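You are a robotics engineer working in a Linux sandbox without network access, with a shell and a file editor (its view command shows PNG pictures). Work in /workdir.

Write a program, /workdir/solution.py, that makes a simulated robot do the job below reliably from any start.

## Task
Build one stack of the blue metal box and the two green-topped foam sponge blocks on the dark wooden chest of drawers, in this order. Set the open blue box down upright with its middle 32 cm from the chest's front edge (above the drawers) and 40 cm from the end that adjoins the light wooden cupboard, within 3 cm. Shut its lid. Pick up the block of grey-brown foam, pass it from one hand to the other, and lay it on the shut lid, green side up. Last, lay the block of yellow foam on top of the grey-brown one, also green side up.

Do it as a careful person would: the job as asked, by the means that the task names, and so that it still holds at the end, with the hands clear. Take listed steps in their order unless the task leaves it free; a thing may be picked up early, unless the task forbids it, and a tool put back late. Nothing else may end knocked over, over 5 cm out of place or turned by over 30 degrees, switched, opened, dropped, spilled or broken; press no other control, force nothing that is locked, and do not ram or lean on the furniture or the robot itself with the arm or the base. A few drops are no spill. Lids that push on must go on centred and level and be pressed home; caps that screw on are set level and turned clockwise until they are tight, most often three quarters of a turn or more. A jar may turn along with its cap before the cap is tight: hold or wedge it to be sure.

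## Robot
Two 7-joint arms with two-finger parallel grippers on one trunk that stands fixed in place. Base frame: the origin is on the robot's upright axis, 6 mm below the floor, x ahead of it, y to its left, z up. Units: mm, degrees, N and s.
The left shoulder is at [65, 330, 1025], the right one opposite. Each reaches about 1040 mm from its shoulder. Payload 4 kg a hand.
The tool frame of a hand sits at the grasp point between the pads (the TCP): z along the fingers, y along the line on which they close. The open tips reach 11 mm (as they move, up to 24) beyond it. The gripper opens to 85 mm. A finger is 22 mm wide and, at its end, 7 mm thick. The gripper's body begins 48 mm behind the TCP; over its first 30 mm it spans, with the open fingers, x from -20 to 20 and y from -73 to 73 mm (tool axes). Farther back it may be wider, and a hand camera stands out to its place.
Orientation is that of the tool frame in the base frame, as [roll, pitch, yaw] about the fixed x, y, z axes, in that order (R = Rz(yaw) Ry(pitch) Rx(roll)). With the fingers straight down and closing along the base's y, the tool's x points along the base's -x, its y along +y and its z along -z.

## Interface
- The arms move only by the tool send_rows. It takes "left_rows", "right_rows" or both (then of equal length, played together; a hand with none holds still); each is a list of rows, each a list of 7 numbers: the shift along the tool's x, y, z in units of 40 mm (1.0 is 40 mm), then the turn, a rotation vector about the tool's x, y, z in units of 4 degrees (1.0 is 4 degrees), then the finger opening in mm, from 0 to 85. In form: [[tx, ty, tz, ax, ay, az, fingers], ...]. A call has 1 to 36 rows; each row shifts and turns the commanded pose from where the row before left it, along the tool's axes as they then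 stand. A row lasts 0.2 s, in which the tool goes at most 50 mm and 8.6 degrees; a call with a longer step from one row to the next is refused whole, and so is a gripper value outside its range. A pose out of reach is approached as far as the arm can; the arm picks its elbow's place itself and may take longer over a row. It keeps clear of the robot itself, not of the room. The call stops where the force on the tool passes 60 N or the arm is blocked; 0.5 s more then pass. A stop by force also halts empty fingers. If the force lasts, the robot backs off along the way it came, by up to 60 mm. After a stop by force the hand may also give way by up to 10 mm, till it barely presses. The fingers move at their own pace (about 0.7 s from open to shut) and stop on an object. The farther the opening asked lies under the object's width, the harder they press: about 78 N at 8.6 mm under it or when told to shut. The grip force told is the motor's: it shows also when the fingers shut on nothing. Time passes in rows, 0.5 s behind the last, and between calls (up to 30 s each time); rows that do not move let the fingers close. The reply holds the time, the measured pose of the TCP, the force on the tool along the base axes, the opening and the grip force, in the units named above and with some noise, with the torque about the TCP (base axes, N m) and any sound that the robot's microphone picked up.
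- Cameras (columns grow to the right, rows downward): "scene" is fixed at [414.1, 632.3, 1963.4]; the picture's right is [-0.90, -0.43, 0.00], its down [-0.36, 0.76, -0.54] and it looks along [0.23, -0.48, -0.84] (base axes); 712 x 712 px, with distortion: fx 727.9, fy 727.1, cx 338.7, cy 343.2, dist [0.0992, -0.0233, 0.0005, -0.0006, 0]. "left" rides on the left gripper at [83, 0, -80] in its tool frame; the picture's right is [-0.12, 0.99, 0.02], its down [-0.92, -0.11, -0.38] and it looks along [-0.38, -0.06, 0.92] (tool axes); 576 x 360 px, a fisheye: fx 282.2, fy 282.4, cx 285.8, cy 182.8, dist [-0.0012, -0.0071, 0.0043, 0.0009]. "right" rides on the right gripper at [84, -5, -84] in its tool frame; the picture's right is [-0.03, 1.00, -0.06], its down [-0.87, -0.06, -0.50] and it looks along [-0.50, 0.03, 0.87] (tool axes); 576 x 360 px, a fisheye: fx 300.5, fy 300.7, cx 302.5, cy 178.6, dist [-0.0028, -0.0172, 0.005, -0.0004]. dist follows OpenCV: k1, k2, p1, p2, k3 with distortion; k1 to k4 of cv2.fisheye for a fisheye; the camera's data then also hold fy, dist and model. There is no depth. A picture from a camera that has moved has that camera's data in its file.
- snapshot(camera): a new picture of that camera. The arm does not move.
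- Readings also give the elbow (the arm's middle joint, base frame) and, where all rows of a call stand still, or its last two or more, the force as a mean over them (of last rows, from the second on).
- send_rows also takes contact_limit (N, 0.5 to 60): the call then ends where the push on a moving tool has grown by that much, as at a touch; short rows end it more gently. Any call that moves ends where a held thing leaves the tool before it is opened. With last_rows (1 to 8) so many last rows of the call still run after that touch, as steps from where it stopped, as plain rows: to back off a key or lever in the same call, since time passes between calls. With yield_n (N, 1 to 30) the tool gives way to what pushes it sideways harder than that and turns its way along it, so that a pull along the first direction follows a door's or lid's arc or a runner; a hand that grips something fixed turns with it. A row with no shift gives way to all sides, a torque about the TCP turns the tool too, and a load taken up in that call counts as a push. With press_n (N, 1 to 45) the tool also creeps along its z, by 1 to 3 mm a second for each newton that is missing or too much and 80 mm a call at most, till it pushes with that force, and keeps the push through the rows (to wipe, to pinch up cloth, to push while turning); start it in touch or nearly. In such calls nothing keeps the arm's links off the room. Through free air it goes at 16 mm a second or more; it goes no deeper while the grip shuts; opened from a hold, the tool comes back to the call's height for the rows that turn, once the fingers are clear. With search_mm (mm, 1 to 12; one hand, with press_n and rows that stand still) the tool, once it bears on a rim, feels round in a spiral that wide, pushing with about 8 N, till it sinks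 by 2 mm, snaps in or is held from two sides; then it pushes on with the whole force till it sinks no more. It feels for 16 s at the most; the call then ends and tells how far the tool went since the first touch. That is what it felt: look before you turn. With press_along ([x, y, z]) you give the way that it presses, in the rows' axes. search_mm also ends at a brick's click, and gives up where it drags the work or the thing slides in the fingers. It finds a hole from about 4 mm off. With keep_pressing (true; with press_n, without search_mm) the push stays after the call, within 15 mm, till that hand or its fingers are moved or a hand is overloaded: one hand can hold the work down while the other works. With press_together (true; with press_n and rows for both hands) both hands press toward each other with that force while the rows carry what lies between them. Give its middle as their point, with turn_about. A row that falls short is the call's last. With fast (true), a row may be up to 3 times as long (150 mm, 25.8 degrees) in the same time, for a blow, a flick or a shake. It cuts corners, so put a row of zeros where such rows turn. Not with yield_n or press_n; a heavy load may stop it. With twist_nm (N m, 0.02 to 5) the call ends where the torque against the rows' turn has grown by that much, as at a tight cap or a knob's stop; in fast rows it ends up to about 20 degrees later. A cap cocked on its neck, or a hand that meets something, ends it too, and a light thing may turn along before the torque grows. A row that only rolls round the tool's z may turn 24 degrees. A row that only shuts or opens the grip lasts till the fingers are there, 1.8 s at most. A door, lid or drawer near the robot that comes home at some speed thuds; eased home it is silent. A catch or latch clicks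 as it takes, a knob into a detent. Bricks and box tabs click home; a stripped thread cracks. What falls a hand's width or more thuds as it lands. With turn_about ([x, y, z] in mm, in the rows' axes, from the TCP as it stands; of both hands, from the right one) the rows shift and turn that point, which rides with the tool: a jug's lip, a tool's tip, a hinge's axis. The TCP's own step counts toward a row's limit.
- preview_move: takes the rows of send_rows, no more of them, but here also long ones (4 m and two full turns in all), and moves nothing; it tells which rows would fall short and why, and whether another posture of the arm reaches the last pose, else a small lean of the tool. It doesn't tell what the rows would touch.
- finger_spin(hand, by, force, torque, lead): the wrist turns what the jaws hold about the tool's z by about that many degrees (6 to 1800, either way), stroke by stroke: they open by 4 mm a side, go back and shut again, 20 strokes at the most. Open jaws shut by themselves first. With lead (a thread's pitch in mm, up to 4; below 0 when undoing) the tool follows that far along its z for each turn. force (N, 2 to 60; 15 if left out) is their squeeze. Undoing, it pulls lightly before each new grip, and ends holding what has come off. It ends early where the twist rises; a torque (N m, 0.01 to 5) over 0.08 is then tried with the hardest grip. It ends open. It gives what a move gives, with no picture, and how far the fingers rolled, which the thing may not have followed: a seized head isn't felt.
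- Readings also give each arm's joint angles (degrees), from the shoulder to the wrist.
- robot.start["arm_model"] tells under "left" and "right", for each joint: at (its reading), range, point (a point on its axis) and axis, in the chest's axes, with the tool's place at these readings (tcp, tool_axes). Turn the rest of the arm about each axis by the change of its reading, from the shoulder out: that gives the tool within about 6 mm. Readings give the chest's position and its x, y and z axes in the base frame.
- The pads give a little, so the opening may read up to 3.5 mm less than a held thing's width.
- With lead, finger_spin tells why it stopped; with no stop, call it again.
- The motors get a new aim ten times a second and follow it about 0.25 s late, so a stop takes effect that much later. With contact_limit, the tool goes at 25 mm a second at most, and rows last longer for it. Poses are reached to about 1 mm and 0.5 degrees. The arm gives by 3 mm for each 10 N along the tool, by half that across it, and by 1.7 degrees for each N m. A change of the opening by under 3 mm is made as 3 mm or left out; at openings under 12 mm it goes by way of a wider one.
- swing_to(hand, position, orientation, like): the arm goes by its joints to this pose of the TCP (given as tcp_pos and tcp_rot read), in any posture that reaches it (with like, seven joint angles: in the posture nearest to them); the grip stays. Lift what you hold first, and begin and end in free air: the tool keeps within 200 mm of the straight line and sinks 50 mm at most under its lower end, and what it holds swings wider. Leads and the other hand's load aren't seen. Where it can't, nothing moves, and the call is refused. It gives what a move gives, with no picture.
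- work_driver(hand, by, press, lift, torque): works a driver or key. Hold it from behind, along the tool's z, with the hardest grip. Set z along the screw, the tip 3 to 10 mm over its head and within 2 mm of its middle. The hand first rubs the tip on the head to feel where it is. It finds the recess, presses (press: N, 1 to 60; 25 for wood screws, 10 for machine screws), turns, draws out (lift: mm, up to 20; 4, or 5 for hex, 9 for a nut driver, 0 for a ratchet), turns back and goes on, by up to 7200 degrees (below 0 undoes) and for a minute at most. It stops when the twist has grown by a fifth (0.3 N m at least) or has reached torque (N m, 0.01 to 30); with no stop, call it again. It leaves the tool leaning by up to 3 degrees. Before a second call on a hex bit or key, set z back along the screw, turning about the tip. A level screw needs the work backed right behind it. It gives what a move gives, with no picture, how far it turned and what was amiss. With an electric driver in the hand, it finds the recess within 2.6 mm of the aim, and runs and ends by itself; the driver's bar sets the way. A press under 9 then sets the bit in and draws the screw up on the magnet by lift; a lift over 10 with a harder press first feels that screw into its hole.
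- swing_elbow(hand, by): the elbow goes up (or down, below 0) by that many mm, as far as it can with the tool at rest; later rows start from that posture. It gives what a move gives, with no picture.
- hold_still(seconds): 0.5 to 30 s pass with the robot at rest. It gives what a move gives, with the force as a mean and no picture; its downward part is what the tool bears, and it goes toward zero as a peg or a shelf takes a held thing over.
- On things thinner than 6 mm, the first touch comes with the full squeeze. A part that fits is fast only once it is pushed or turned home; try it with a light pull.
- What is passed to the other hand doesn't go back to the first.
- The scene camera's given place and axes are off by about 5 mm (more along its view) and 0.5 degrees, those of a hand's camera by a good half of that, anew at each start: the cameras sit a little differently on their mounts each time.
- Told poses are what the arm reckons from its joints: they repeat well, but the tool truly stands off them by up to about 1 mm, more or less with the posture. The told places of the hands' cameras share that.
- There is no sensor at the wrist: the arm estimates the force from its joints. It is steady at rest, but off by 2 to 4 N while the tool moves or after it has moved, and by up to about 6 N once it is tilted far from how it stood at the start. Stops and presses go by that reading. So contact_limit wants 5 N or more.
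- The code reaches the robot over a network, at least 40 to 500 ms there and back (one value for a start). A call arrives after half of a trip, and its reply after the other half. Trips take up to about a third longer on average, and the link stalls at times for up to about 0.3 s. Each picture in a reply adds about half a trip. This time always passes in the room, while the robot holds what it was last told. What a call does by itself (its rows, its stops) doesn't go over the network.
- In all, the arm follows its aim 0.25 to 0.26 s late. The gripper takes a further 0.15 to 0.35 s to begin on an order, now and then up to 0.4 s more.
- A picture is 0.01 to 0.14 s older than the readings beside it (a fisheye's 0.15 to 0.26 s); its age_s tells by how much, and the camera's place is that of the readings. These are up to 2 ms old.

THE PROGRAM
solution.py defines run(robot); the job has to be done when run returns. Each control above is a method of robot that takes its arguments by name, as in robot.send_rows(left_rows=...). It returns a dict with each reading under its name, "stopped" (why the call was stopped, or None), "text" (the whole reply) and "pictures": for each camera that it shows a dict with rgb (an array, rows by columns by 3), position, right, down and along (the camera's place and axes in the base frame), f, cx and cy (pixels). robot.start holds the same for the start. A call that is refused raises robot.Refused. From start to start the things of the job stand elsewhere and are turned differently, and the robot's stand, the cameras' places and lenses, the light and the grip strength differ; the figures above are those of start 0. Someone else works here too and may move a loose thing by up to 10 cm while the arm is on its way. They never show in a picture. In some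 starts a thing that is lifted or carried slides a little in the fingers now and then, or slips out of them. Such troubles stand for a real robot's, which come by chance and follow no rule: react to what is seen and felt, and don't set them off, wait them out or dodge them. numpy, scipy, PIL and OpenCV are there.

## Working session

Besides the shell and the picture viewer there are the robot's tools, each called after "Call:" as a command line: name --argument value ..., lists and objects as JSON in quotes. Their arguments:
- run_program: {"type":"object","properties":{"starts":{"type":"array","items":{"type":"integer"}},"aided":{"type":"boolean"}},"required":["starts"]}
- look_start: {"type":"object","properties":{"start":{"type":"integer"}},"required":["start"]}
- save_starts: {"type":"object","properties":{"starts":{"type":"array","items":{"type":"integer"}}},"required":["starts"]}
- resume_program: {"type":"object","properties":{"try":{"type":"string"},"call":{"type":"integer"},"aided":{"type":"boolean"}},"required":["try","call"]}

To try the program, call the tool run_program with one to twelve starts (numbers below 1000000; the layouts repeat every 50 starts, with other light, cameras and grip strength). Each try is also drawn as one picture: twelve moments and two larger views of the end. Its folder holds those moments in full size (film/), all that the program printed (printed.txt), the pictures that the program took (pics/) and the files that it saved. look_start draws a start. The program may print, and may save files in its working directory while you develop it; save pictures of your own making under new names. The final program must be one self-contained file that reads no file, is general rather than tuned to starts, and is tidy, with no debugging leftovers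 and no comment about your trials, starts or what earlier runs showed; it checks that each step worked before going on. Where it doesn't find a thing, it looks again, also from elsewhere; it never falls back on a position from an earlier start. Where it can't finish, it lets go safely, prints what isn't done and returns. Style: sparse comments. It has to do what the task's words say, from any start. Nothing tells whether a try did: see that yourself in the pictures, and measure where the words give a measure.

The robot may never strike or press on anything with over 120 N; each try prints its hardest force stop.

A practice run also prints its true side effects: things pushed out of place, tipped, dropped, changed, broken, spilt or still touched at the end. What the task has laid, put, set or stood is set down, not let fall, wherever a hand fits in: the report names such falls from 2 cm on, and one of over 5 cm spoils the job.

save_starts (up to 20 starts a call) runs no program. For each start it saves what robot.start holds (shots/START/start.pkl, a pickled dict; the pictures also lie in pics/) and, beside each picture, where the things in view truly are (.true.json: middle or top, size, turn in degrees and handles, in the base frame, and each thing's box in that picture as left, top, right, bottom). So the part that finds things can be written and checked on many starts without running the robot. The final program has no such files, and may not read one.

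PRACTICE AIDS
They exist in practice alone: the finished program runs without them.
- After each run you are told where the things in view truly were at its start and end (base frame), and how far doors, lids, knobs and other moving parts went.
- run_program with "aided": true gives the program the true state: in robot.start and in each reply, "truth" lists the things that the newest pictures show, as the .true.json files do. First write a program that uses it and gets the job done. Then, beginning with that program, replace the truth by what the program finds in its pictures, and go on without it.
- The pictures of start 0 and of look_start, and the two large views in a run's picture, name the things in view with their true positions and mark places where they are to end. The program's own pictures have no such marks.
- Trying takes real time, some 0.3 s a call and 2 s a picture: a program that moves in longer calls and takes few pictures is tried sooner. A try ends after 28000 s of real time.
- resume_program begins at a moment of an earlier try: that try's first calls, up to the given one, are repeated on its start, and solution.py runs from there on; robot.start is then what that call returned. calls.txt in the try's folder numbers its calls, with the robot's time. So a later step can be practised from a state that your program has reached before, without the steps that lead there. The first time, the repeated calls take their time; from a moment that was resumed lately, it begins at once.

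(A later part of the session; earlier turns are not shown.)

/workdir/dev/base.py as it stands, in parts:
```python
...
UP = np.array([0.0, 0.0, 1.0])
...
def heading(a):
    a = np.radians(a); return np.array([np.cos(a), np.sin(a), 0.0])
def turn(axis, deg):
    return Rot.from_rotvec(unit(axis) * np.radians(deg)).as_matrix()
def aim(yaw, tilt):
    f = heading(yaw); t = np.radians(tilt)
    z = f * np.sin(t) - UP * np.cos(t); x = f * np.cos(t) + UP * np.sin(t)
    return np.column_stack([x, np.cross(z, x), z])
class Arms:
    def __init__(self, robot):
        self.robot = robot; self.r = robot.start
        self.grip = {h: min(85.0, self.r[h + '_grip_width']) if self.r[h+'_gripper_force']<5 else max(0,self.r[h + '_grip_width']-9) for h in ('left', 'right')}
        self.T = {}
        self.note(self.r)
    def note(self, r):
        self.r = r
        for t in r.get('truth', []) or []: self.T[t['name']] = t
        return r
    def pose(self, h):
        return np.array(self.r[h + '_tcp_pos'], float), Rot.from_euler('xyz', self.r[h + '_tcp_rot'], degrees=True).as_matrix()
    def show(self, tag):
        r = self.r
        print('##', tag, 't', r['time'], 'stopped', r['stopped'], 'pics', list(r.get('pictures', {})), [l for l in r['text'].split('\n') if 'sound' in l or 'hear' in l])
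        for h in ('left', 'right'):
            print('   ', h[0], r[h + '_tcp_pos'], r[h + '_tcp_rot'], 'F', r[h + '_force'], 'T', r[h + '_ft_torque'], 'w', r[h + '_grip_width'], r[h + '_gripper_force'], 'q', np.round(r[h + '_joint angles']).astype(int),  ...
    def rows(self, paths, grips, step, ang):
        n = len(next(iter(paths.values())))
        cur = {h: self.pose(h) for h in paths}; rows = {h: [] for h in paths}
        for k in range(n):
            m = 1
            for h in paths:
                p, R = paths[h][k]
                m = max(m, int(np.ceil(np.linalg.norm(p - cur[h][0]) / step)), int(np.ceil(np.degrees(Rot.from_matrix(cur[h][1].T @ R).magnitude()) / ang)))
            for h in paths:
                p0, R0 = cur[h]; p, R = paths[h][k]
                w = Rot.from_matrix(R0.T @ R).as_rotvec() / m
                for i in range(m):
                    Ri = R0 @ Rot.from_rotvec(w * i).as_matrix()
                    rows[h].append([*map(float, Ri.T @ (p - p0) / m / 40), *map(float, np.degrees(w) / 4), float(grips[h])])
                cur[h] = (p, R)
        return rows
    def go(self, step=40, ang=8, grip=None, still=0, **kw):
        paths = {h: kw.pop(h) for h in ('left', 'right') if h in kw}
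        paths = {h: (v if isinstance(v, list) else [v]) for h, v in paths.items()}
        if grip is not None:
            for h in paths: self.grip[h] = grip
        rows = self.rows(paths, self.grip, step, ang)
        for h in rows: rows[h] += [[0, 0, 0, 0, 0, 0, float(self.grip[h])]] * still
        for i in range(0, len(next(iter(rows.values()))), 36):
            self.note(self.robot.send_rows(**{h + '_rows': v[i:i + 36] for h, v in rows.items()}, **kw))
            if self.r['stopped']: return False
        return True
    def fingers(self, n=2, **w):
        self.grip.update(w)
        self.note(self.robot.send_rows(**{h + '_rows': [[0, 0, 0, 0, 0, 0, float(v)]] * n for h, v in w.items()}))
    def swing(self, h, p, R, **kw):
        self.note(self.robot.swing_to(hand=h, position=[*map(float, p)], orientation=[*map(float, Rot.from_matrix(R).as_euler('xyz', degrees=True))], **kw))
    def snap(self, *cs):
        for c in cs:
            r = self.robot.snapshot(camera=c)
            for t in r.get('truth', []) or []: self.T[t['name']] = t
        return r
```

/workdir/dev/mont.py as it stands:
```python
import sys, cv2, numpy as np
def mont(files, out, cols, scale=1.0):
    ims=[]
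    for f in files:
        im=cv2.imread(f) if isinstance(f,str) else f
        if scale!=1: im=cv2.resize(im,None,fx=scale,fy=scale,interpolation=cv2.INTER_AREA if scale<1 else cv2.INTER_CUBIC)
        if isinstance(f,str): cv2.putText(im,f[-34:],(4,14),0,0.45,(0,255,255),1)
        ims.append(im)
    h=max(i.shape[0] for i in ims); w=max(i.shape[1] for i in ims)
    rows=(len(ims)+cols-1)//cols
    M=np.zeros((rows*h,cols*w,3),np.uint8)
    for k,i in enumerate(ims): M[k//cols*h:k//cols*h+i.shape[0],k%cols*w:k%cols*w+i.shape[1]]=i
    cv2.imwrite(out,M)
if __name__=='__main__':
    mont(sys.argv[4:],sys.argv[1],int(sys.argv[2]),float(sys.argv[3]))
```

Call:
run_program --starts '[0]' --aided true

```text
start 0: the program ran to its end; ended at 38 s after 26 calls; force stops 0; side effects: none; picture: runs/003_start0/film.png
truly, at the start (base frame, mm): cash box middle [734.0, 264.0, 909.0], turned -88.0 degrees; packing chest top top [762.0, -33.0, 882.0], turned -84.0 degrees; cash box lid middle [865.0, 270.0, 1018.0], turned to 105.0 degrees (shut 0.0, open 105.0); grimy old sponge middle [538.0, 39.0, 899.0]; sponge middle [512.0, 254.0, 899.0]
truly, at the end (base frame, mm): cash box middle [815.0, 62.0, 909.0], turned -84.0 degrees; packing chest top top [762.0, -33.0, 882.0], turned -84.0 degrees; cash box lid middle [946.0, 77.0, 1018.0], turned to 105.0 degrees (shut 0.0, open 105.0); grimy old sponge middle [538.0, 39.0, 899.0]; sponge middle [512.0, 254.0, 899.0]; cash box lock middle [734.0, 57.0, 914.0], turned to -0.0 degrees (shut 0.0, open 90.0); desk fan plug middle [1021.0, -78.0, 1025.0], turned -84.0 degrees; top left packing chest drawer middle [669.0, 197.0, 752.0], slid to 0.0 (shut 0.0, open 421.0); desk fan cord middle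 [987.0, -192.0, 901.0]; desk fan speed dial middle [820.0, -330.0, 929.0], turned to 0.0 degrees (shut 0.0, open 120.0); desk fan vanes middle [847.0, -339.0, 1142.0], turned to 0.0 degrees (shut 0.0, open 180.0); desk fan middle [885.0, -352.0, 1078.0], turned -109.0 degrees; top right packing chest drawer middle [718.0, -278.0, 752.0], slid to 0.0 (shut 0.0, open 421.0); lint roller middle [641.0, 571.0, 987.0], turned -8.0 degrees
truly, parts that move: cash box lid turns from 0 (shut) to 105 (open) degrees: 105 at the start, 105 to 105 on the way, 105 at the end; cash box lock turns from 0 (shut) to 90 (open) degrees: -0 at the start, -0 to -0 on the way, -0 at the end; top left packing chest drawer slides from 0 (shut) to 421 (open) mm: 0 at the start, 0 to 0 on the way, 0 at the end; second left packing chest drawer slides from 0 (shut) to 421 (open) mm: -0 at the start, -0 to -0 on the way, -0 at the end; desk fan speed dial turns from 0 (shut) to 120 (open) degrees: 0 at the start, 0 to 0 on the way, 0 at the end; top right packing chest drawer slides from 0 (shut) to 421 (open) mm: 0 at the start, 0 to 0 on the way, 0 at the end; desk fan vanes turns from 0 (shut) to 180 (open) degrees: 0 at the start, 0 to 0 on the way, 0 at the end
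e': [815.0, 62.0, 909.0], 'size': [253.0, 170.0, 54.0], 'yaw': -84.0, 'tilt': 0, 'foot_top_z': [882.0, 936.0]}, {'name': 'packing chest top', 'top': [762.0, -33.0, 882.0], 'size': [966.0, 518.0], 'yaw': -84.0}, {'name': 'cash box lid', 'centre': [946.0, 77.0, 1018.0], 'handles': [[952.0, 77.0, 1105.0]], 'moves': 'turns', 'axis': [-0.11, 0.99, 0.0], 'pivot': [901.0, 72.0, 937.0], 'now': 105.0, 'shut_open': [0.0, 105.0]}, {'name': 'grimy old sponge', 'centre': [538.0, 39.0, 899.0], 'corners': [[581.0, 73.0, 900.0], [490.0, 65.0, 912.0], [496.0, 4.0, 885.0], [587.0, 13.0, 885.0]], 'top_z': 915.0}, {'name': 'sponge', 'centre': [512.0, 254.0, 899.0], 'corners': [[486.0, 302.0, 899.0], [458.0, 247.0, 912.0], [539.0, 206.0, 885.0], [567.0, 260.0, 885.0]], 'top_z': 915.0}, {'name': 'cash box lock', 'centre': [734.0, 57.0, 914.0], 'handles': [[709.0, 51.0, 915.0]], 'moves': 'turns', 'axis': [0.99, 0.11, 0.0], 'pivot': [731.0, 53.0, 915.0], 'now': -0.0, 'shut_open': [0.0, 90.0]}, {'name': 'desk fan plug', 'centre': [1021.0, -78.0, 1025.0], 'size': [37.0, 41.0, 44.0], 'yaw': -84.0, 'tilt': 90, 'foot_top_z': [1005.0, 1045.0]}, {'name': 'top left packing chest drawer', 'centre': [669.0, 197.0, 752.0], 'handles': [[462.0, 175.0, 771.0]], 'moves': 'slides', 'axis': [-0.99, -0.1, 0.0], 'now': 0.0, 'shut_open': [0.0, 421.0]}, {'name': 'desk fan cord', 'centre': [987.0, -192.0, 901.0], 'corners': [[1002.0, -74.0, 901.0], [981.0, -385.0, 890.0], [981.0, -385.0, 890.0], [1007.0, -73.0, 930.0]], 'top_z': 994.0}, {'name': 'desk fan speed dial', 'centre': [820.0, -330.0, 929.0], 'handles': [[820.0, -330.0, 927.0]], 'moves': 'turns', 'axis': [0.0, 0.0, -1.0], 'pivot': [820.0, -330.0, 918.0], 'now': 0.0, 'shut_open': [0.0, 120.0]}, {'name': 'desk fan vanes', 'centre': [847.0, -339.0, 1142.0], 'moves':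 'turns', 'axis': [0.94, -0.33, 0.0], 'pivot': [871.0, -348.0, 1142.0], 'now': 0.0, 'shut_open': [0.0, 180.0]}, {'name': 'desk fan', 'centre': [885.0, -352.0, 1078.0], 'size': [263.0, 216.0, 392.0], 'yaw': -109.0, 'tilt': 0, 'foot_top_z': [882.0, 1274.0], 'handles': [[881.0, -351.0, 1017.0]]}, {'name': 'top right packing chest drawer', 'centre': [718.0, -278.0, 752.0], 'handles': [[511.0, -299.0, 771.0]], 'moves': 'slides', 'axis': [-0.99, -0.1, 0.0], 'now': 0.0, 'shut_open': [0.0, 421.0]}, {'name': 'lint roller', 'centre': [641.0, 571.0, 987.0], 'size': [209.0, 50.0, 50.0], 'yaw': -8.0, 'tilt': 90, 'foot_top_z': [882.0, 1091.0], 'handles': [[641.0, 571.0, 1041.0]]}], 'pictures': {}}
```

```bash
cd /workdir; ls runs runs/003_start0 runs/003_start0/pics; cut -c1-260 runs/003_start0/printed.txt; cat runs/003_start0/calls.txt | cut -c1-200 | head -30
```

```text
runs:
003_start0

runs/003_start0:
calls.txt
film
film.png
pics
printed.txt
solution.py

runs/003_start0/pics:
000_left.json
000_left.png
000_right.json
000_right.png
000_scene.json
000_scene.png
003_left.json
003_left.png
004_right.json
004_right.png
005_scene.json
005_scene.png
007_left.json
007_left.png
008_right.json
008_right.png
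009_scene.json
009_scene.png
012_left.json
012_left.png
013_right.json
013_right.png
017_left.json
017_left.png
019_right.json
019_right.png
020_scene.json
020_scene.png
022_scene.json
022_scene.png
027_left.json
027_left.png
028_right.json
028_right.png
029_scene.json
029_scene.png
<class 'list'> [{'name': 'cash box', 'centre': [734.0, 264.0, 909.0], 'size': [253.0, 170.0, 54.0], 'yaw': -88.0, 'tilt': 0, 'foot_top_z': [882.0, 936.0]}, {'name': 'packing chest top', 'top': [762.0, -33.0, 882.0], 'size': [966.0, 518.0], 'yaw': -84.0}, {'nam
## turned t 5.5 stopped None pics [] []
    l [419.8, 299.9, 1229.5] [179.8, -25.0, 0.0] F [-0.5, -0.3, 2.0] T [-0.25, -0.16, -0.21] w 85.1 0.0 q [ 49 -14  29  88  14  80 -18] el [   2  406 1435]
    r [420.2, -150.1, 1230.7] [-179.8, -25.1, 0.0] F [0.8, -0.9, -0.4] T [0.1, 0.09, 0.23] w 85.1 0.1 q [ 52  -3  13  81  16  82 -38] el [  53 -348 1445]
time: 5.5
left_tcp_pos: [419.8, 299.9, 1229.5]
left_tcp_rot: [179.8, -25.0, 0.0]
left_force: [-0.5, -0.3, 2.0]
left_ft_torque: [-0.25, -0.16, -0.21]
left_grip_width: 85.1
left_gripper_force: 0.0
left_joint angles: [49.0, -13.5, 29.3, 88.0, 14.4, 80.0, -18.5]
left_elbow: [1.9, 406.0, 1434.8]
right_tcp_pos: [420.2, -150.1, 1230.7]
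right_tcp_rot: [-179.8, -25.1, 0.0]
right_force: [0.8, -0.9, -0.4]
right_ft_torque: [0.1, 0.09, 0.23]
right_grip_width: 85.1
right_gripper_force: 0.1
right_joint angles: [51.5, -2.7, 12.8, 80.6, 16.0, 82.2, -38.0]
right_elbow: [53.2, -348.0, 1445.1]
left joints allow a turn about the tool's z of: [240.0, -170.0]
right joints allow a turn about the tool's z of: [130.0, -210.0]
chest position: [-0.1, 0.1, 1024.9]
chest axes: [[1.0, 0.0, 0.0], [0.0, 1.0, 0.0], [0.0, 0.0, 1.0]]
dict_keys(['stopped', 'text', 'taken', 'truth', 'pictures'])
## pre t 10.1 stopped None pics [] []
    l [674.0, 388.1, 1035.9] [-179.8, -44.7, 2.0] F [0.5, 1.2, 1.9] T [-0.24, 0.13, -0.38] w 50.4 0.0 q [ 17  20  33 105 -52  20  51] el [ 202  292 1419]
    r [683.4, 135.4, 1034.6] [179.7, -44.9, 2.3] F [2.5, -2.4, -1.0] T [0.16, 0.5, 0.4] w 50.4 0.1 q [ 57  47  20  56  22  48 -55] el [ 234  -76 1312]
## pre2 t 13.0 stopped None pics [] []
    l [735.0, 388.7, 962.2] [179.8, -45.2, 2.2] F [-0.1, 1.4, 1.4] T [-0.21, -0.02, -0.42] w 50.4 0.1 q [  4  32  15 100 -70  12  69] el [ 282  321 1382]
    r [743.4, 138.5, 962.1] [-179.7, -44.9, 1.6] F [2.2, -2.5, 0.4] T [0.03, 0.6, 0.57] w 50.4 0.1 q [ 51  57  18  48  20  44 -54] el [ 286  -59 1254]
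## at t 15.9 stopped None pics [] []
    l [755.0, 391.3, 916.8] [-179.6, -44.9, 1.4] F [-0.3, 1.7, 2.7] T [-0.33, 0.08, -0.37] w 50.4 0.1 q [ -9  38  -4  97 -79   1  84] el [ 314  375 1358]
    r [763.3, 139.4, 917.2] [179.6, -45.1, 2.1] F [3.5, -1.8, -0.1] T [0.09, 0.52, 0.47] w 50.4 0.0 q [ 50  62  19  46  20  41 -55] el [ 304  -49 1222]
## shut t 19.2 stopped None pics [] []
    l [755.4, 388.3, 917.4] [174.1, -44.7, 5.8] F [-1.1, -1.5, 2.4] T [-2.54, -0.17, -0.47] w 4.0 73.7 q [-12  38  -5  97 -80   5  83] el [ 312  387 1357]
    r [763.3, 142.8, 917.5] [-173.5, -45.0, -2.1] F [0.4, 2.7, -1.4] T [2.25, 0.11, 0.51] w 4.0 73.7 q [ 49  60  18  50  19  35 -57] el [ 303  -59 1235]
## lift t 21.6 stopped None pics [] []
    l [754.3, 387.0, 937.3] [178.1, -44.6, 1.8] F [0.7, -3.0, -7.3] T [-3.33, 0.26, -1.06] w 5.1 76.0 q [  0  36  12  96 -75  13  75] el [ 307  334 1365]
    r [762.0, 142.2, 934.0] [-177.4, -44.9, 1.0] F [0.0, 2.1, -7.1] T [3.67, 0.22, 1.13] w 6.4 77.0 q [ 49  60  17  47  19  40 -54] el [ 302  -59 1237]
{'name': 'cash box', 'centre': [733.0, 263.0, 927.0], 'size': [253.0, 170.0, 54.0], 'yaw': -88.0, 'tilt': 1, 'foot_top_z': [898.0, 956.0]}
## carried t 27.8 stopped None pics [] []
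    l [832.4, 176.1, 928.0] [177.7, -45.0, 6.5] F [-3.4, -5.5, -1.2] T [-4.26, 0.93, -1.49] w 8.8 77.9 q [ 42  56  54  75 -62  27  20] el [ 325   99 1255]
    r [848.1, -67.6, 943.3] [177.4, -45.3, 6.7] F [4.5, 3.8, -13.3] T [3.1, -0.45, 0.82] w 6.1 76.2 q [ 28  52  10  61  19  26 -33] el [ 356 -179 1283]
{'name': 'cash box', 'centre': [815.0, 52.0, 927.0], 'size': [253.0, 170.0, 54.0], 'yaw': -86.0, 'tilt': 4, 'foot_top_z': [892.0, 962.0]}
## down t 31.7 stopped None pics [] []
    l [825.2, 180.2, 917.1] [-179.7, -45.2, 5.6] F [-2.4, -9.0, -0.2] T [-3.86, 0.66, -1.32] w 8.8 78.1 q [ 44  57  55  77 -61  25  19] el [ 322   89 1250]
    r [850.3, -62.9, 925.5] [-179.7, -45.1, 6.5] F [3.3, 8.3, -11.4] T [2.88, -0.08, 0.81] w 5.6 75.7 q [ 26  53   7  62  18  22 -31] el [ 365 -189 1278]
## open t 33.9 stopped None pics [] []
    l [828.1, 199.7, 917.4] [-169.9, -45.7, 1.4] F [0.9, -0.4, 8.3] T [-0.35, 0.52, -0.24] w 39.7 0.3 q [ 47  62  63  75 -56  28  11] el [ 320   60 1217]
    r [852.2, -72.4, 933.4] [173.2, -44.0, 10.4] F [2.6, -2.5, -0.2] T [0.01, 0.44, 0.58] w 40.0 0.1 q [ 28  54  10  59  20  28 -31] el [ 363 -176 1273]
## up t 36.2 stopped None pics [] []
    l [742.3, 179.5, 1022.6] [-180.0, -45.0, 6.2] F [-0.3, 0.6, 2.5] T [-0.08, 0.2, -0.17] w 39.7 0.0 q [ 57  45  68  88 -53  32  16] el [ 229   83 1321]
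    r [772.4, -69.5, 1036.8] [-179.8, -45.0, 6.2] F [1.2, -1.9, 0.3] T [0.06, 0.38, 0.5] w 40.0 0.1 q [ 30  37   8  73  18  29 -32] el [ 283 -210 1361]
{'name': 'cash box', 'centre': [815.0, 62.0, 909.0], 'size': [253.0, 170.0, 54.0], 'yaw': -84.0, 'tilt': 0, 'foot_top_z': [882.0, 936.0]} {'name': 'cash box lid', 'centre': [946.0, 77.0, 1018.0], 'handles': [[952.0, 77.0, 1105.0]], 'moves': 'turns', 'axis': [-
{'stopped': None, 'text': 'left hand would fall short: row 2 (row 2: joint 4 at its end (1 is at the shoulder); short by 36.0 mm and 0.0 degrees; no clear posture reaches the last pose from here)', 'left hand would fall short': 'row 2 (row 2: joint 4 at its en
1 5.5 s send_rows
2 5.8 s snapshot
3 6.3 s snapshot
4 6.7 s snapshot
5 10.1 s send_rows
6 10.4 s snapshot
7 10.8 s snapshot
8 11.3 s snapshot
9 13.0 s send_rows
10 15.9 s send_rows
11 16.2 s snapshot
12 16.6 s snapshot
13 19.2 s send_rows
14 21.6 s send_rows
15 21.9 s snapshot
16 22.4 s snapshot
17 22.9 s snapshot
18 27.8 s send_rows
19 28.1 s snapshot
20 31.7 s send_rows
21 33.9 s send_rows
22 36.2 s send_rows
23 36.5 s snapshot
24 37.0 s snapshot
25 37.4 s snapshot
26 37.9 s preview_move
```

View /workdir/runs/003_start0/film.png

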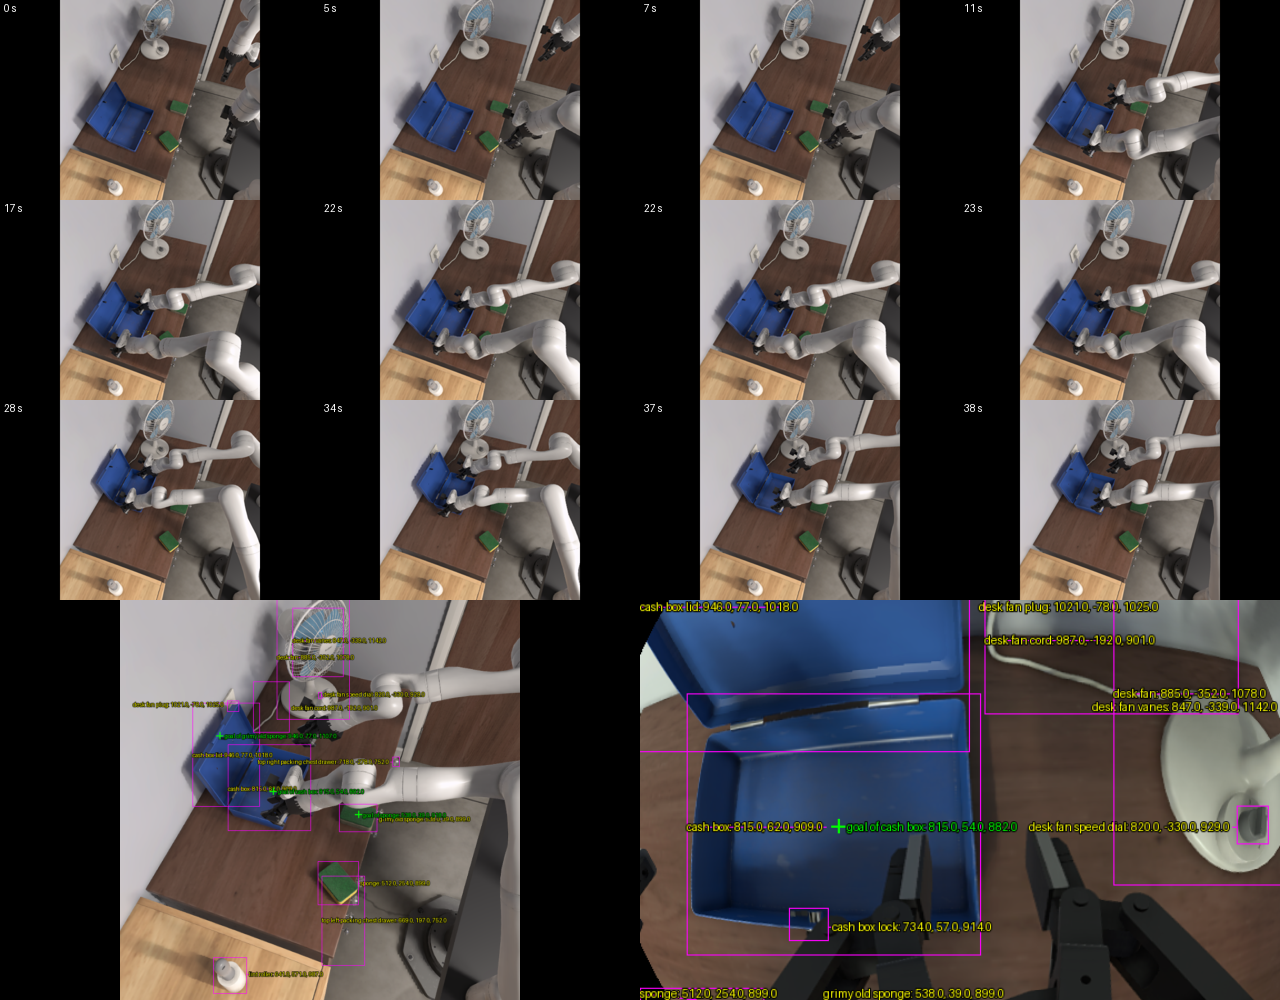

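```bash
cd /workdir; python3 dev/mont.py view/m1.png 3 1 runs/003_start0/pics/{003_left,007_left,012_left,004_right,008_right,013_right,017_left,019_right,027_left}.png; tail -1 runs/003_start0/printed.txt | cut -c1-600
```

```text
{'stopped': None, 'text': 'left hand would fall short: row 2 (row 2: joint 4 at its end (1 is at the shoulder); short by 36.0 mm and 0.0 degrees; no clear posture reaches the last pose from here)', 'left hand would fall short': 'row 2 (row 2: joint 4 at its end (1 is at the shoulder); short by 36.0 mm and 0.0 degrees; no clear posture reaches the last pose from here)', 'truth': [{'name': 'cash box', 'centre': [815.0, 62.0, 909.0], 'size': [253.0, 170.0, 54.0], 'yaw': -84.0, 'tilt': 0, 'foot_top_z': [882.0, 936.0]}, {'name': 'packing chest top', 'top': [762.0, -33.0, 882.0], 'size': [966.0, 518
```

View /workdir/view/m1.png

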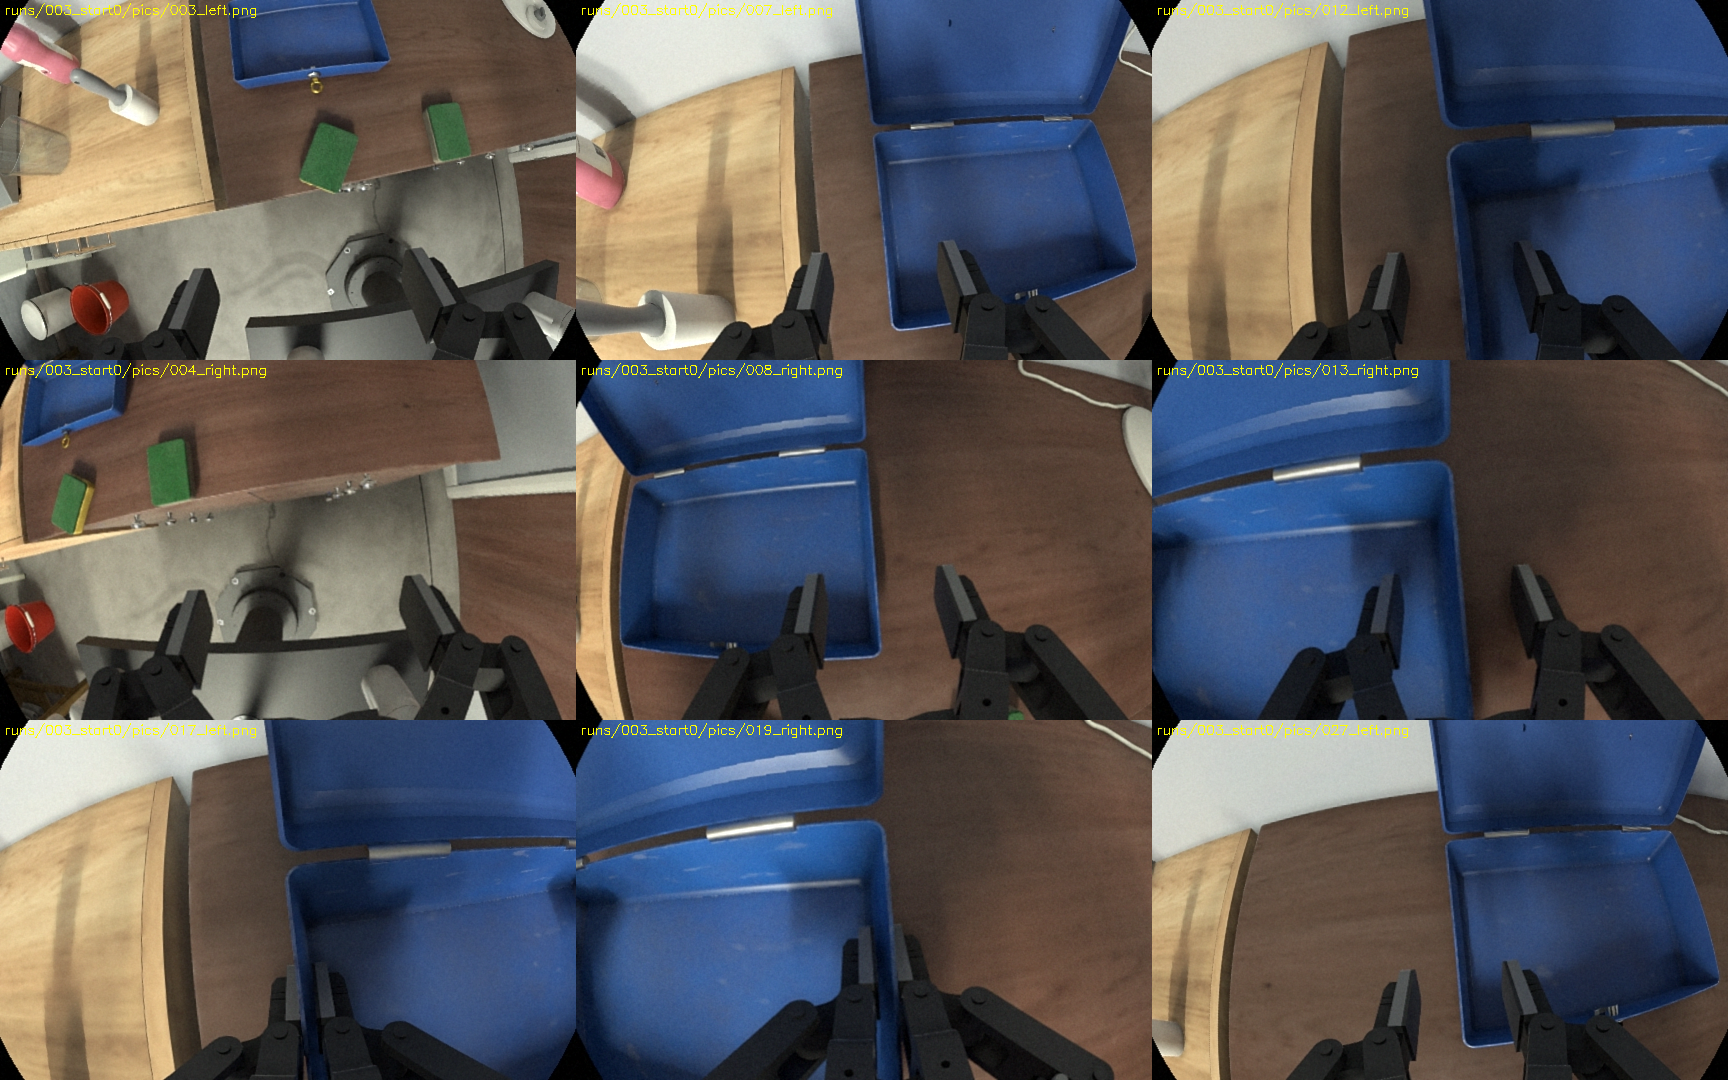

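```bash
cd /workdir; python3 - <<'E'
s=open('dev/base.py').read()
s=s.replace("        self.note(self.r)\n","        self.note(self.r)\n        self.cmd = {h: self.pose(h) for h in ('left', 'right')}\n    def sync(self, *hs):\n        for h in hs: self.cmd[h] = self.pose(h)\n",1)
s=s.replace("cur = {h: self.pose(h) for h in paths}","cur = {h: self.cmd[h] for h in paths}")
s=s.replace("""            if self.r['stopped']: return False
        return True""","""            if self.r['stopped']:
                self.sync(*paths); return False
        for h in paths: self.cmd[h] = paths[h][-1]
        return True""")
s=s.replace("degrees=True))], **kw))\n","degrees=True))], **kw))\n        self.cmd[h] = (p, R)\n")
s=s.replace("'el', np.round(r[h + '_elbow']).astype(int))","'el', np.round(r[h + '_elbow']).astype(int), 'err', self.pose(h)[0] - self.cmd[h][0], np.degrees(Rot.from_matrix(self.pose(h)[1] @ self.cmd[h][1].T).as_rotvec()))")
s=s.replace("def show(self, tag):","def show(self, tag, hands=('left', 'right')):").replace("        for h in ('left', 'right'):\n            print('   '","        for h in hands:\n            print('   '")
open('dev/base.py','w').write(s)
E
cat > dev/e2.py <<'E'
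def run(robot):
    A = Arms(robot); T = A.T
    b = T['cash box']; c = np.array(b['centre']); yaw = b['yaw'] + 90
    f, l = heading(yaw), heading(yaw + 90)
    ch = T['packing chest top']; cy = ch['yaw'] + 90
    g = np.array(ch['top']) + (320 - ch['size'][1] / 2) * heading(cy) + (ch['size'][0] / 2 - 400) * heading(cy + 90)
    pl, pr = np.array([420, 300, 1230.]), np.array([420, -150, 1230.])
    l0, r0 = A.pose('left')[0], A.pose('right')[0]
    A.go(left=[((l0 + pl) / 2, aim(-90, 0)), (pl, aim(0, 25))], right=[((r0 + pr) / 2, aim(90, 0)), (pr, aim(0, 25))])
    S = (('left', 1), ('right', -1))
    first = True
    for lean, dz, off in ((0, 19, 25), (6, 19, 25), (12, 8, 25), (8, 8, -20), (8, 10, 35)):
        gp = {h: (c + s * l * (b['size'][0] / 2 - 4) + off * f + UP * dz, turn(f, -s * lean) @ aim(yaw, 45)) for h, s in S}
        if first:
            A.go(grip=40, **{h: (p + UP * 120 - f * 80, R) for h, (p, R) in gp.items()})
            A.go(**{h: (p + UP * 45 - f * 20, R) for h, (p, R) in gp.items()}); first = False
        A.go(step=10, **gp); A.show(f'at {lean} {dz} {off}')
        A.fingers(left=0, right=0, n=4); A.show('shut')
        A.go(step=5, still=4, **{h: (p + UP * 15, R) for h, (p, R) in gp.items()}); A.show('lift')
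        if off == 35: break
        A.go(step=5, **gp)
        A.fingers(left=40, right=40)
    Q = turn(UP, cy - yaw); g[2] = c[2]
    gq = {h: (g + Q @ (p - c), Q @ R) for h, (p, R) in gp.items()}
    A.go(step=15, ang=2, still=4, **{h: (p + UP * 15, R) for h, (p, R) in gq.items()}); A.show('carried')
    A.snap('scene'); print(T['cash box'])
    A.go(step=3, still=4, **gq); A.show('down')
    A.fingers(left=40, right=40, n=4); A.show('open')
    A.go(**{h: (p + UP * 120 - f * 80, R) for h, (p, R) in gq.items()}); A.show('up')
    A.go(left=(np.array([480, 330, 1130.]), aim(0, 45)))
    A.snap('scene'); print(T['cash box'], T['cash box lid'], g)
    A.note(robot.hold_still(seconds=0.5))
E
cat dev/base.py dev/e2.py > solution.py
```

```text
(no output)
```

Call:
run_program --starts '[0]' --aided true

```text
start 0: the program ran to its end; ended at 75 s after 34 calls; force stops 0; side effects: none; picture: runs/004_start0/film.png
truly, at the start (base frame, mm): cash box middle [734.0, 264.0, 909.0], turned -88.0 degrees; packing chest top top [762.0, -33.0, 882.0], turned -84.0 degrees; cash box lid middle [865.0, 270.0, 1018.0], turned to 105.0 degrees (shut 0.0, open 105.0); grimy old sponge middle [538.0, 39.0, 899.0]; sponge middle [512.0, 254.0, 899.0]
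truly, at the end (base frame, mm): cash box middle [814.0, 55.0, 909.0], turned -84.0 degrees; packing chest top top [762.0, -33.0, 882.0], turned -84.0 degrees; cash box lid middle [945.0, 70.0, 1018.0], turned to 105.0 degrees (shut 0.0, open 105.0); grimy old sponge middle [538.0, 39.0, 899.0]; sponge middle [512.0, 254.0, 899.0]; cash box lock middle [734.0, 49.0, 914.0], turned to -0.0 degrees (shut 0.0, open 90.0); small brass cash box key middle [711.0, 44.0, 915.0], turned 6.0 degrees; desk fan plug middle [1021.0, -78.0, 1025.0], turned -84.0 degrees; desk fan cord middle [987.0, -192.0, 901.0]; desk fan speed dial middle [820.0, -330.0, 929.0], turned to 0.0 degrees (shut 0.0, open 120.0); desk fan vanes middle [847.0, -339.0, 1142.0], turned to 0.0 degrees (shut 0.0, open 180.0); desk fan middle [885.0, -352.0, 1078.0], turned -109.0 degrees; lint roller middle [641.0, 571.0, 987.0], turned -8.0 degrees; top right packing chest drawer middle [718.0, -278.0, 752.0], slid to 0.0 (shut 0.0, open 421.0); top left packing chest drawer middle [669.0, 197.0, 752.0], slid to 0.0 (shut 0.0, open 421.0)
truly, parts that move: cash box lid turns from 0 (shut) to 105 (open) degrees: 105 at the start, 105 to 105 on the way, 105 at the end; cash box lock turns from 0 (shut) to 90 (open) degrees: -0 at the start, -0 to -0 on the way, -0 at the end; top left packing chest drawer slides from 0 (shut) to 421 (open) mm: 0 at the start, 0 to 0 on the way, 0 at the end; second left packing chest drawer slides from 0 (shut) to 421 (open) mm: -0 at the start, -0 to -0 on the way, -0 at the end; top right packing chest drawer slides from 0 (shut) to 421 (open) mm: 0 at the start, 0 to 0 on the way, 0 at the end; desk fan speed dial turns from 0 (shut) to 120 (open) degrees: 0 at the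 start, 0 to 0 on the way, 0 at the end; desk fan vanes turns from 0 (shut) to 180 (open) degrees: 0 at the start, 0 to 0 on the way, 0 at the end; second right packing chest drawer slides from 0 (shut) to 421 (open) mm: 0 at the start, 0 to 0 on the way, 0 at the end
2   93 -102  -16  118] el [ 300  500 1325] err [-0.7 -0.  -1.1] [ 1.4  0.3 -0.4]
    r [772.8, 141.0, 933.4] [-169.9, -44.4, -5.2] F [3.9, -5.2, -7.0] T [-0.09, 0.58, 0.44] w 3.2 74.0 q [ 47  59  16  49  17  36 -55] el [ 310  -69 1241] err [-0.5 -1.8 -0.6] [-0.8  0.1 -0.1]
## carried t 61.7 stopped None pics [] []
    l [834.0, 181.5, 931.3] [170.5, -44.2, 12.3] F [-0.5, 2.2, -5.6] T [0.88, 1.53, -0.65] w 3.2 73.2 q [  -4   52  -36   74 -101  -34  102] el [ 389  356 1286] err [-2.   0.1 -2.7] [ 1.2  0.5 -0.4]
    r [860.6, -64.1, 931.9] [-170.0, -44.1, -0.9] F [0.5, -3.2, -7.5] T [-0.4, -1.14, 0.51] w 3.2 73.6 q [ 19  53  -1  60  15  22 -28] el [ 380 -223 1276] err [-1.  -1.9 -2.1] [-0.9  0.4  0.2]
{'name': 'cash box', 'centre': [814.0, 55.0, 920.0], 'size': [253.0, 170.0, 54.0], 'yaw': -84.0, 'tilt': 2, 'foot_top_z': [890.0, 951.0]}
## down t 64.8 stopped None pics [] []
    l [832.9, 181.4, 918.3] [170.5, -43.0, 12.7] F [0.1, 1.8, 0.8] T [0.85, 2.24, -0.19] w 3.2 73.6 q [  -3   53  -36   74 -102  -34  103] el [ 394  357 1280] err [-3.1 -0.  -0.7] [ 0.9  1.7 -0. ]
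    r [860.7, -63.9, 920.2] [-170.4, -43.6, -0.5] F [-0.4, -3.4, -3.2] T [-0.32, -0.31, 0.9] w 3.2 73.3 q [ 19  54  -1  60  15  22 -28] el [ 384 -221 1271] err [-0.9 -1.7  1.2] [-1.2  0.9  0.3]
## open t 67.6 stopped None pics [] []
    l [833.0, 181.5, 918.6] [170.4, -43.3, 12.8] F [0.3, 0.3, 1.3] T [-0.13, 0.02, -0.15] w 40.0 0.0 q [  -3   53  -36   74 -102  -34  102] el [ 393  356 1280] err [-3.   0.1 -0.4] [0.9 1.4 0. ]
    r [861.2, -63.1, 919.1] [-168.9, -44.5, -1.8] F [2.2, -0.9, -1.3] T [-0.07, 0.37, 0.43] w 40.0 0.0 q [ 20  54  -1  62  15  20 -29] el [ 383 -221 1271] err [-0.4 -0.9  0.1] [-0.1 -0.1  0. ]
## up t 69.3 stopped None pics [] []
    l [753.9, 178.0, 1038.0] [168.8, -44.3, 13.9] F [0.5, 0.4, 1.7] T [-0.24, -0.1, -0.3] w 40.0 0.1 q [  -8   36  -42   84 -112  -38  106] el [ 304  369 1366] err [-2.1 -0.6 -1. ] [-0.   0.1  0. ]
    r [780.8, -65.6, 1039.9] [-168.9, -44.6, -1.8] F [2.9, -1.5, -0.6] T [0.1, 0.34, 0.27] w 40.0 0.0 q [ 22  37   0  73  15  26 -30] el [ 295 -239 1362] err [-0.9 -0.6  0.9] [-0.1 -0.2  0. ]
{'name': 'cash box', 'centre': [814.0, 55.0, 909.0], 'size': [253.0, 170.0, 54.0], 'yaw': -84.0, 'tilt': 0, 'foot_top_z': [882.0, 936.0]} {'name': 'cash box lid', 'centre': [945.0, 70.0, 1018.0], 'handles': [[952.0, 71.0, 1105.0]], 'moves': 'turns', 'axis': [-0.11, 0.99, 0.0], 'pivot': [901.0, 65.0, 937.0], 'now': 105.0, 'shut_open': [0.0, 105.0]} [814.   55.9 909. ]
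```

```bash
cd /workdir; cut -c1-260 $(ls -d runs/* | tail -1)/printed.txt | sed -E 's/ q \[.*el \[[^]]*\]//'
```

```text
## at 0 19 25 t 13.2 stopped None pics [] []
    l [754.1, 385.8, 926.9] [-179.9, -44.9, 1.8] F [-1.1, 1.6, 1.3] T [-0.23, -0.13, -0.38] w 40.3 0.1 err [-0.6 -1.5 -1.1] [ 0.1  0.1 -0.1]
    r [763.2, 142.5, 929.1] [179.9, -45.1, 2.1] F [1.5, -2.8, -1.2] T [0.08, 0.37, 0.54] w 40.3 0.2 err [-0.1  0.1  1.1] [-0.1 -0.1  0. ]
## shut t 15.6 stopped None pics [] []
    l [754.8, 388.8, 927.3] [174.8, -44.6, 5.7] F [-0.9, 7.6, 2.1] T [-2.59, 1.82, -0.83] w 4.5 74.2 err [ 0.1  1.5 -0.7] [-3.7  0.2  0. ]
    r [764.5, 141.5, 928.8] [-174.7, -45.1, -1.2] F [0.9, -7.6, -0.3] T [2.47, -1.09, 0.44] w 4.0 74.0 err [ 1.2 -0.9  0.8] [ 3.7 -0.1  0.6]
## lift t 17.8 stopped None pics [] []
    l [754.0, 388.7, 936.0] [174.8, -44.0, 5.7] F [2.6, 5.4, -7.2] T [-2.14, -0.29, -0.37] w 4.0 74.4 err [-0.7  1.4 -7. ] [-3.8  0.7  0.1]
    r [763.8, 141.4, 937.0] [-174.8, -44.5, -1.1] F [1.2, -6.5, -7.1] T [2.38, 0.98, 0.99] w 4.5 74.4 err [ 0.5 -1.  -6. ] [3.7 0.5 0.6]
## at 6 19 25 t 22.1 stopped None pics [] []
    l [753.5, 386.1, 926.6] [171.7, -44.5, 7.7] F [-0.8, 1.3, 0.6] T [-0.11, -0.11, -0.43] w 40.0 0.0 err [-1.2 -1.2 -1.4] [ 0.1  0.2 -0.2]
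    r [762.9, 142.6, 929.6] [-171.6, -44.8, -4.0] F [0.3, -1.2, -1.2] T [-0.01, 0.15, 0.36] w 40.0 0.0 err [-0.4  0.2  1.6] [-0.  -0.1 -0.1]
## shut t 24.5 stopped None pics [] []
    l [754.0, 388.7, 926.4] [171.2, -44.5, 8.6] F [1.0, 1.8, 2.1] T [-0.08, -1.15, -0.15] w 3.2 73.4 err [-0.7  1.4 -1.6] [-0.3  0.1  0.4]
    r [763.5, 140.7, 928.5] [-171.3, -44.7, -4.0] F [-0.1, -4.3, 0.1] T [-0.05, 1.3, 0.82] w 2.9 73.5 err [ 0.2 -1.7  0.5] [ 0.2 -0.   0.1]
## lift t 26.7 stopped None pics [] []
    l [754.4, 389.8, 938.5] [171.3, -44.3, 8.5] F [1.0, 1.4, -7.0] T [-0.12, -1.13, -0.44] w 3.2 73.5 err [-0.3  2.5 -4.5] [-0.2  0.4  0.4]
    r [763.6, 141.5, 940.5] [-171.3, -44.3, -4.0] F [-0.6, -1.9, -6.9] T [-0.08, 1.44, 0.69] w 2.9 73.2 err [ 0.3 -0.9 -2.5] [0.2 0.4 0.1]
## at 12 8 25 t 32.7 stopped None pics [] []
    l [753.6, 386.4, 914.8] [163.2, -43.4, 13.9] F [1.3, 1.1, 3.6] T [-0.19, 0.25, -0.22] w 40.0 0.0 err [-1.1 -0.9 -2.2] [-0.1  0.3  0.1]
    r [763.4, 141.7, 916.6] [-163.7, -43.6, -9.5] F [1.3, -1.6, -1.7] T [-0.13, 0.13, 0.48] w 40.0 0.0 err [ 0.1 -0.7 -0.4] [-0.3  0.2 -0.1]
## shut t 35.1 stopped None pics [] []
    l [753.0, 386.2, 914.2] [169.0, -43.9, 9.5] F [-4.1, 1.4, 19.4] T [2.27, 7.71, -0.65] w 3.5 74.1 err [-1.7 -1.1 -2.8] [ 4.1  0.7 -0.3]
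    r [761.9, 140.3, 916.6] [-168.9, -44.2, -5.8] F [-4.2, -3.4, 1.4] T [-1.9, -1.82, 0.57] w 3.5 73.8 err [-1.4 -2.1 -0.4] [-4.1  0.1  0. ]
## lift t 37.3 stopped None pics [] []
    l [754.9, 386.3, 928.3] [169.4, -44.5, 9.0] F [-1.1, -1.5, -9.4] T [2.64, -2.14, -0.11] w 3.5 73.5 err [ 0.2 -1.  -3.7] [ 4.5  0.1 -0.5]
    r [762.2, 140.0, 928.4] [-168.3, -44.2, -6.5] F [2.4, 1.3, -3.7] T [-2.26, 2.83, 0.42] w 3.5 74.2 err [-1.1 -2.4 -3.6] [-3.6  0.1 -0.2]
## at 8 8 -20 t 42.3 stopped None pics [] []
    l [708.5, 385.0, 916.0] [168.8, -44.3, 9.7] F [-0.5, 0.6, 1.1] T [-0.03, -0.23, -0.22] w 40.0 0.2 err [-1.2 -0.7 -1. ] [ 0.   0.1 -0.2]
    r [718.4, 139.8, 917.4] [-168.9, -44.5, -5.8] F [1.7, -1.4, -0.1] T [0.14, 0.28, 0.45] w 40.0 0.1 err [ 0.1 -1.1  0.4] [-0.1 -0.   0. ]
## shut t 44.9 stopped None pics [] []
    l [709.1, 385.5, 916.0] [170.4, -44.2, 8.5] F [-0.8, -0.1, 0.6] T [0.84, -1.6, -0.27] w 3.2 73.5 err [-0.6 -0.2 -1. ] [ 1.1  0.4 -0.3]
    r [718.5, 139.5, 916.7] [-170.4, -44.3, -4.8] F [3.2, 0.3, 1.7] T [-1.29, 2.31, 0.54] w 3.2 73.7 err [ 0.2 -1.4 -0.3] [-1.2  0.3 -0. ]
## lift t 47.1 stopped None pics [] []
    l [707.0, 384.6, 926.8] [170.5, -43.5, 8.7] F [0.7, 3.2, -5.2] T [0.34, 1.77, -0.28] w 3.2 72.9 err [-2.7 -1.1 -5.2] [ 1.1  1.1 -0. ]
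    r [718.0, 138.7, 927.5] [-170.5, -43.6, -4.5] F [0.3, -4.4, -8.4] T [-0.1, -0.59, 0.23] w 3.2 73.9 err [-0.3 -2.2 -4.5] [-1.2  1.   0.2]
## at 8 10 35 t 52.3 stopped None pics [] []
    l [763.9, 387.0, 917.4] [169.0, -44.2, 9.7] F [-0.4, 0.9, 2.3] T [-0.18, 0.04, -0.34] w 40.0 0.0 err [-0.8 -0.6 -1.6] [ 0.1  0.3 -0.1]
    r [772.7, 141.4, 918.1] [-168.8, -44.2, -5.9] F [2.2, -1.2, 0.4] T [0.05, 0.41, 0.34] w 40.0 0.0 err [-0.6 -1.4 -0.9] [-0.   0.2 -0. ]
## shut t 54.9 stopped None pics [] []
    l [763.2, 387.1, 917.6] [170.5, -44.2, 8.5] F [2.4, 2.3, 2.1] T [0.02, -1.42, -0.03] w 3.2 73.9 err [-1.5 -0.5 -1.4] [ 1.2  0.4 -0.2]
    r [772.6, 140.6, 919.5] [-170.4, -44.3, -4.8] F [0.6, -4.9, 3.0] T [-0.44, 1.21, 1.06] w 3.2 74.0 err [-0.7 -2.2  0.5] [-1.2  0.3 -0. ]
## lift t 57.1 stopped None pics [] []
    l [764.0, 387.6, 932.9] [170.7, -44.4, 8.2] F [-0.9, 3.3, -7.0] T [0.61, -0.06, -0.6] w 3.2 73.8 err [-0.7 -0.  -1.1] [ 1.4  0.3 -0.4]
    r [772.8, 141.0, 933.4] [-169.9, -44.4, -5.2] F [3.9, -5.2, -7.0] T [-0.09, 0.58, 0.44] w 3.2 74.0 err [-0.5 -1.8 -0.6] [-0.8  0.1 -0.1]
## carried t 61.7 stopped None pics [] []
    l [834.0, 181.5, 931.3] [170.5, -44.2, 12.3] F [-0.5, 2.2, -5.6] T [0.88, 1.53, -0.65] w 3.2 73.2 err [-2.   0.1 -2.7] [ 1.2  0.5 -0.4]
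    r [860.6, -64.1, 931.9] [-170.0, -44.1, -0.9] F [0.5, -3.2, -7.5] T [-0.4, -1.14, 0.51] w 3.2 73.6 err [-1.  -1.9 -2.1] [-0.9  0.4  0.2]
{'name': 'cash box', 'centre': [814.0, 55.0, 920.0], 'size': [253.0, 170.0, 54.0], 'yaw': -84.0, 'tilt': 2, 'foot_top_z': [890.0, 951.0]}
## down t 64.8 stopped None pics [] []
    l [832.9, 181.4, 918.3] [170.5, -43.0, 12.7] F [0.1, 1.8, 0.8] T [0.85, 2.24, -0.19] w 3.2 73.6 err [-3.1 -0.  -0.7] [ 0.9  1.7 -0. ]
    r [860.7, -63.9, 920.2] [-170.4, -43.6, -0.5] F [-0.4, -3.4, -3.2] T [-0.32, -0.31, 0.9] w 3.2 73.3 err [-0.9 -1.7  1.2] [-1.2  0.9  0.3]
## open t 67.6 stopped None pics [] []
    l [833.0, 181.5, 918.6] [170.4, -43.3, 12.8] F [0.3, 0.3, 1.3] T [-0.13, 0.02, -0.15] w 40.0 0.0 err [-3.   0.1 -0.4] [0.9 1.4 0. ]
    r [861.2, -63.1, 919.1] [-168.9, -44.5, -1.8] F [2.2, -0.9, -1.3] T [-0.07, 0.37, 0.43] w 40.0 0.0 err [-0.4 -0.9  0.1] [-0.1 -0.1  0. ]
## up t 69.3 stopped None pics [] []
    l [753.9, 178.0, 1038.0] [168.8, -44.3, 13.9] F [0.5, 0.4, 1.7] T [-0.24, -0.1, -0.3] w 40.0 0.1 err [-2.1 -0.6 -1. ] [-0.   0.1  0. ]
    r [780.8, -65.6, 1039.9] [-168.9, -44.6, -1.8] F [2.9, -1.5, -0.6] T [0.1, 0.34, 0.27] w 40.0 0.0 err [-0.9 -0.6  0.9] [-0.1 -0.2  0. ]
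{'name': 'cash box', 'centre': [814.0, 55.0, 909.0], 'size': [253.0, 170.0, 54.0], 'yaw': -84.0, 'tilt': 0, 'foot_top_z': [882.0, 936.0]} {'name': 'cash box lid', 'centre': [945.0, 70.0, 1018.0], 'handles': [[952.0, 71.0, 1105.0]], 'moves': 'turns', 'axis': [-
```

```bash
cd /workdir; cat > dev/e3.py <<'E'
def run(robot):
    A = Arms(robot); T = A.T
    A.snap('scene')
    b = T['cash box']; yaw = b['yaw'] + 90
    f, l = heading(yaw), heading(yaw + 90)
    piv = np.array(T['cash box lid']['pivot'])
    def es(t): t = np.radians(t); return -f * np.cos(t) + UP * np.sin(t)
    def en(t): t = np.radians(t); return f * np.sin(t) + UP * np.cos(t)
    def ori(t):
        z = turn(es(t), -12) @ en(t); y = es(t)
        return np.column_stack([np.cross(y, z), y, z])
    def pt(t, s, n): return piv + l * 75 + s * es(t) + n * en(t)
    L = ['left']
    def lid(): A.snap('scene'); print('LID', T['cash box lid']['now'], T['cash box']['centre'])
    A.go(right=(np.array([480, -300, 1130.]), aim(0, 45)))
    A.go(grip=36, left=(pt(105, 170, -120), ori(105))); A.show('pre', L); A.snap('left')
    A.go(left=(pt(105, 170, -40), ori(105))); A.snap('left')
    A.go(step=8, left=(pt(105, 170, -7), ori(105))); A.show('at', L); A.snap('left'); lid()
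    A.fingers(left=0); A.show('shut', L); A.snap('left')
    A.go(step=8, still=3, left=[(pt(t, 170, -7), ori(t)) for t in range(103, 89, -2)]); A.show('91', L); lid()
    A.go(step=8, still=3, left=[(pt(t, 170, -7), ori(t)) for t in range(89, 72, -2)]); A.show('73', L); lid()
    A.fingers(left=16); A.show('open', L); lid(); A.snap('left')
    A.go(step=8, still=3, left=(pt(73, 170, -25), ori(73))); A.show('back', L); lid(); A.snap('left')
    A.go(step=8, still=3, left=(pt(73, 165, -60), ori(80))); A.show('back', L); lid(); A.snap('left')
    print(A.r['text'])
E
cat dev/base.py dev/e3.py > solution.py
```

```text
(no output)
```

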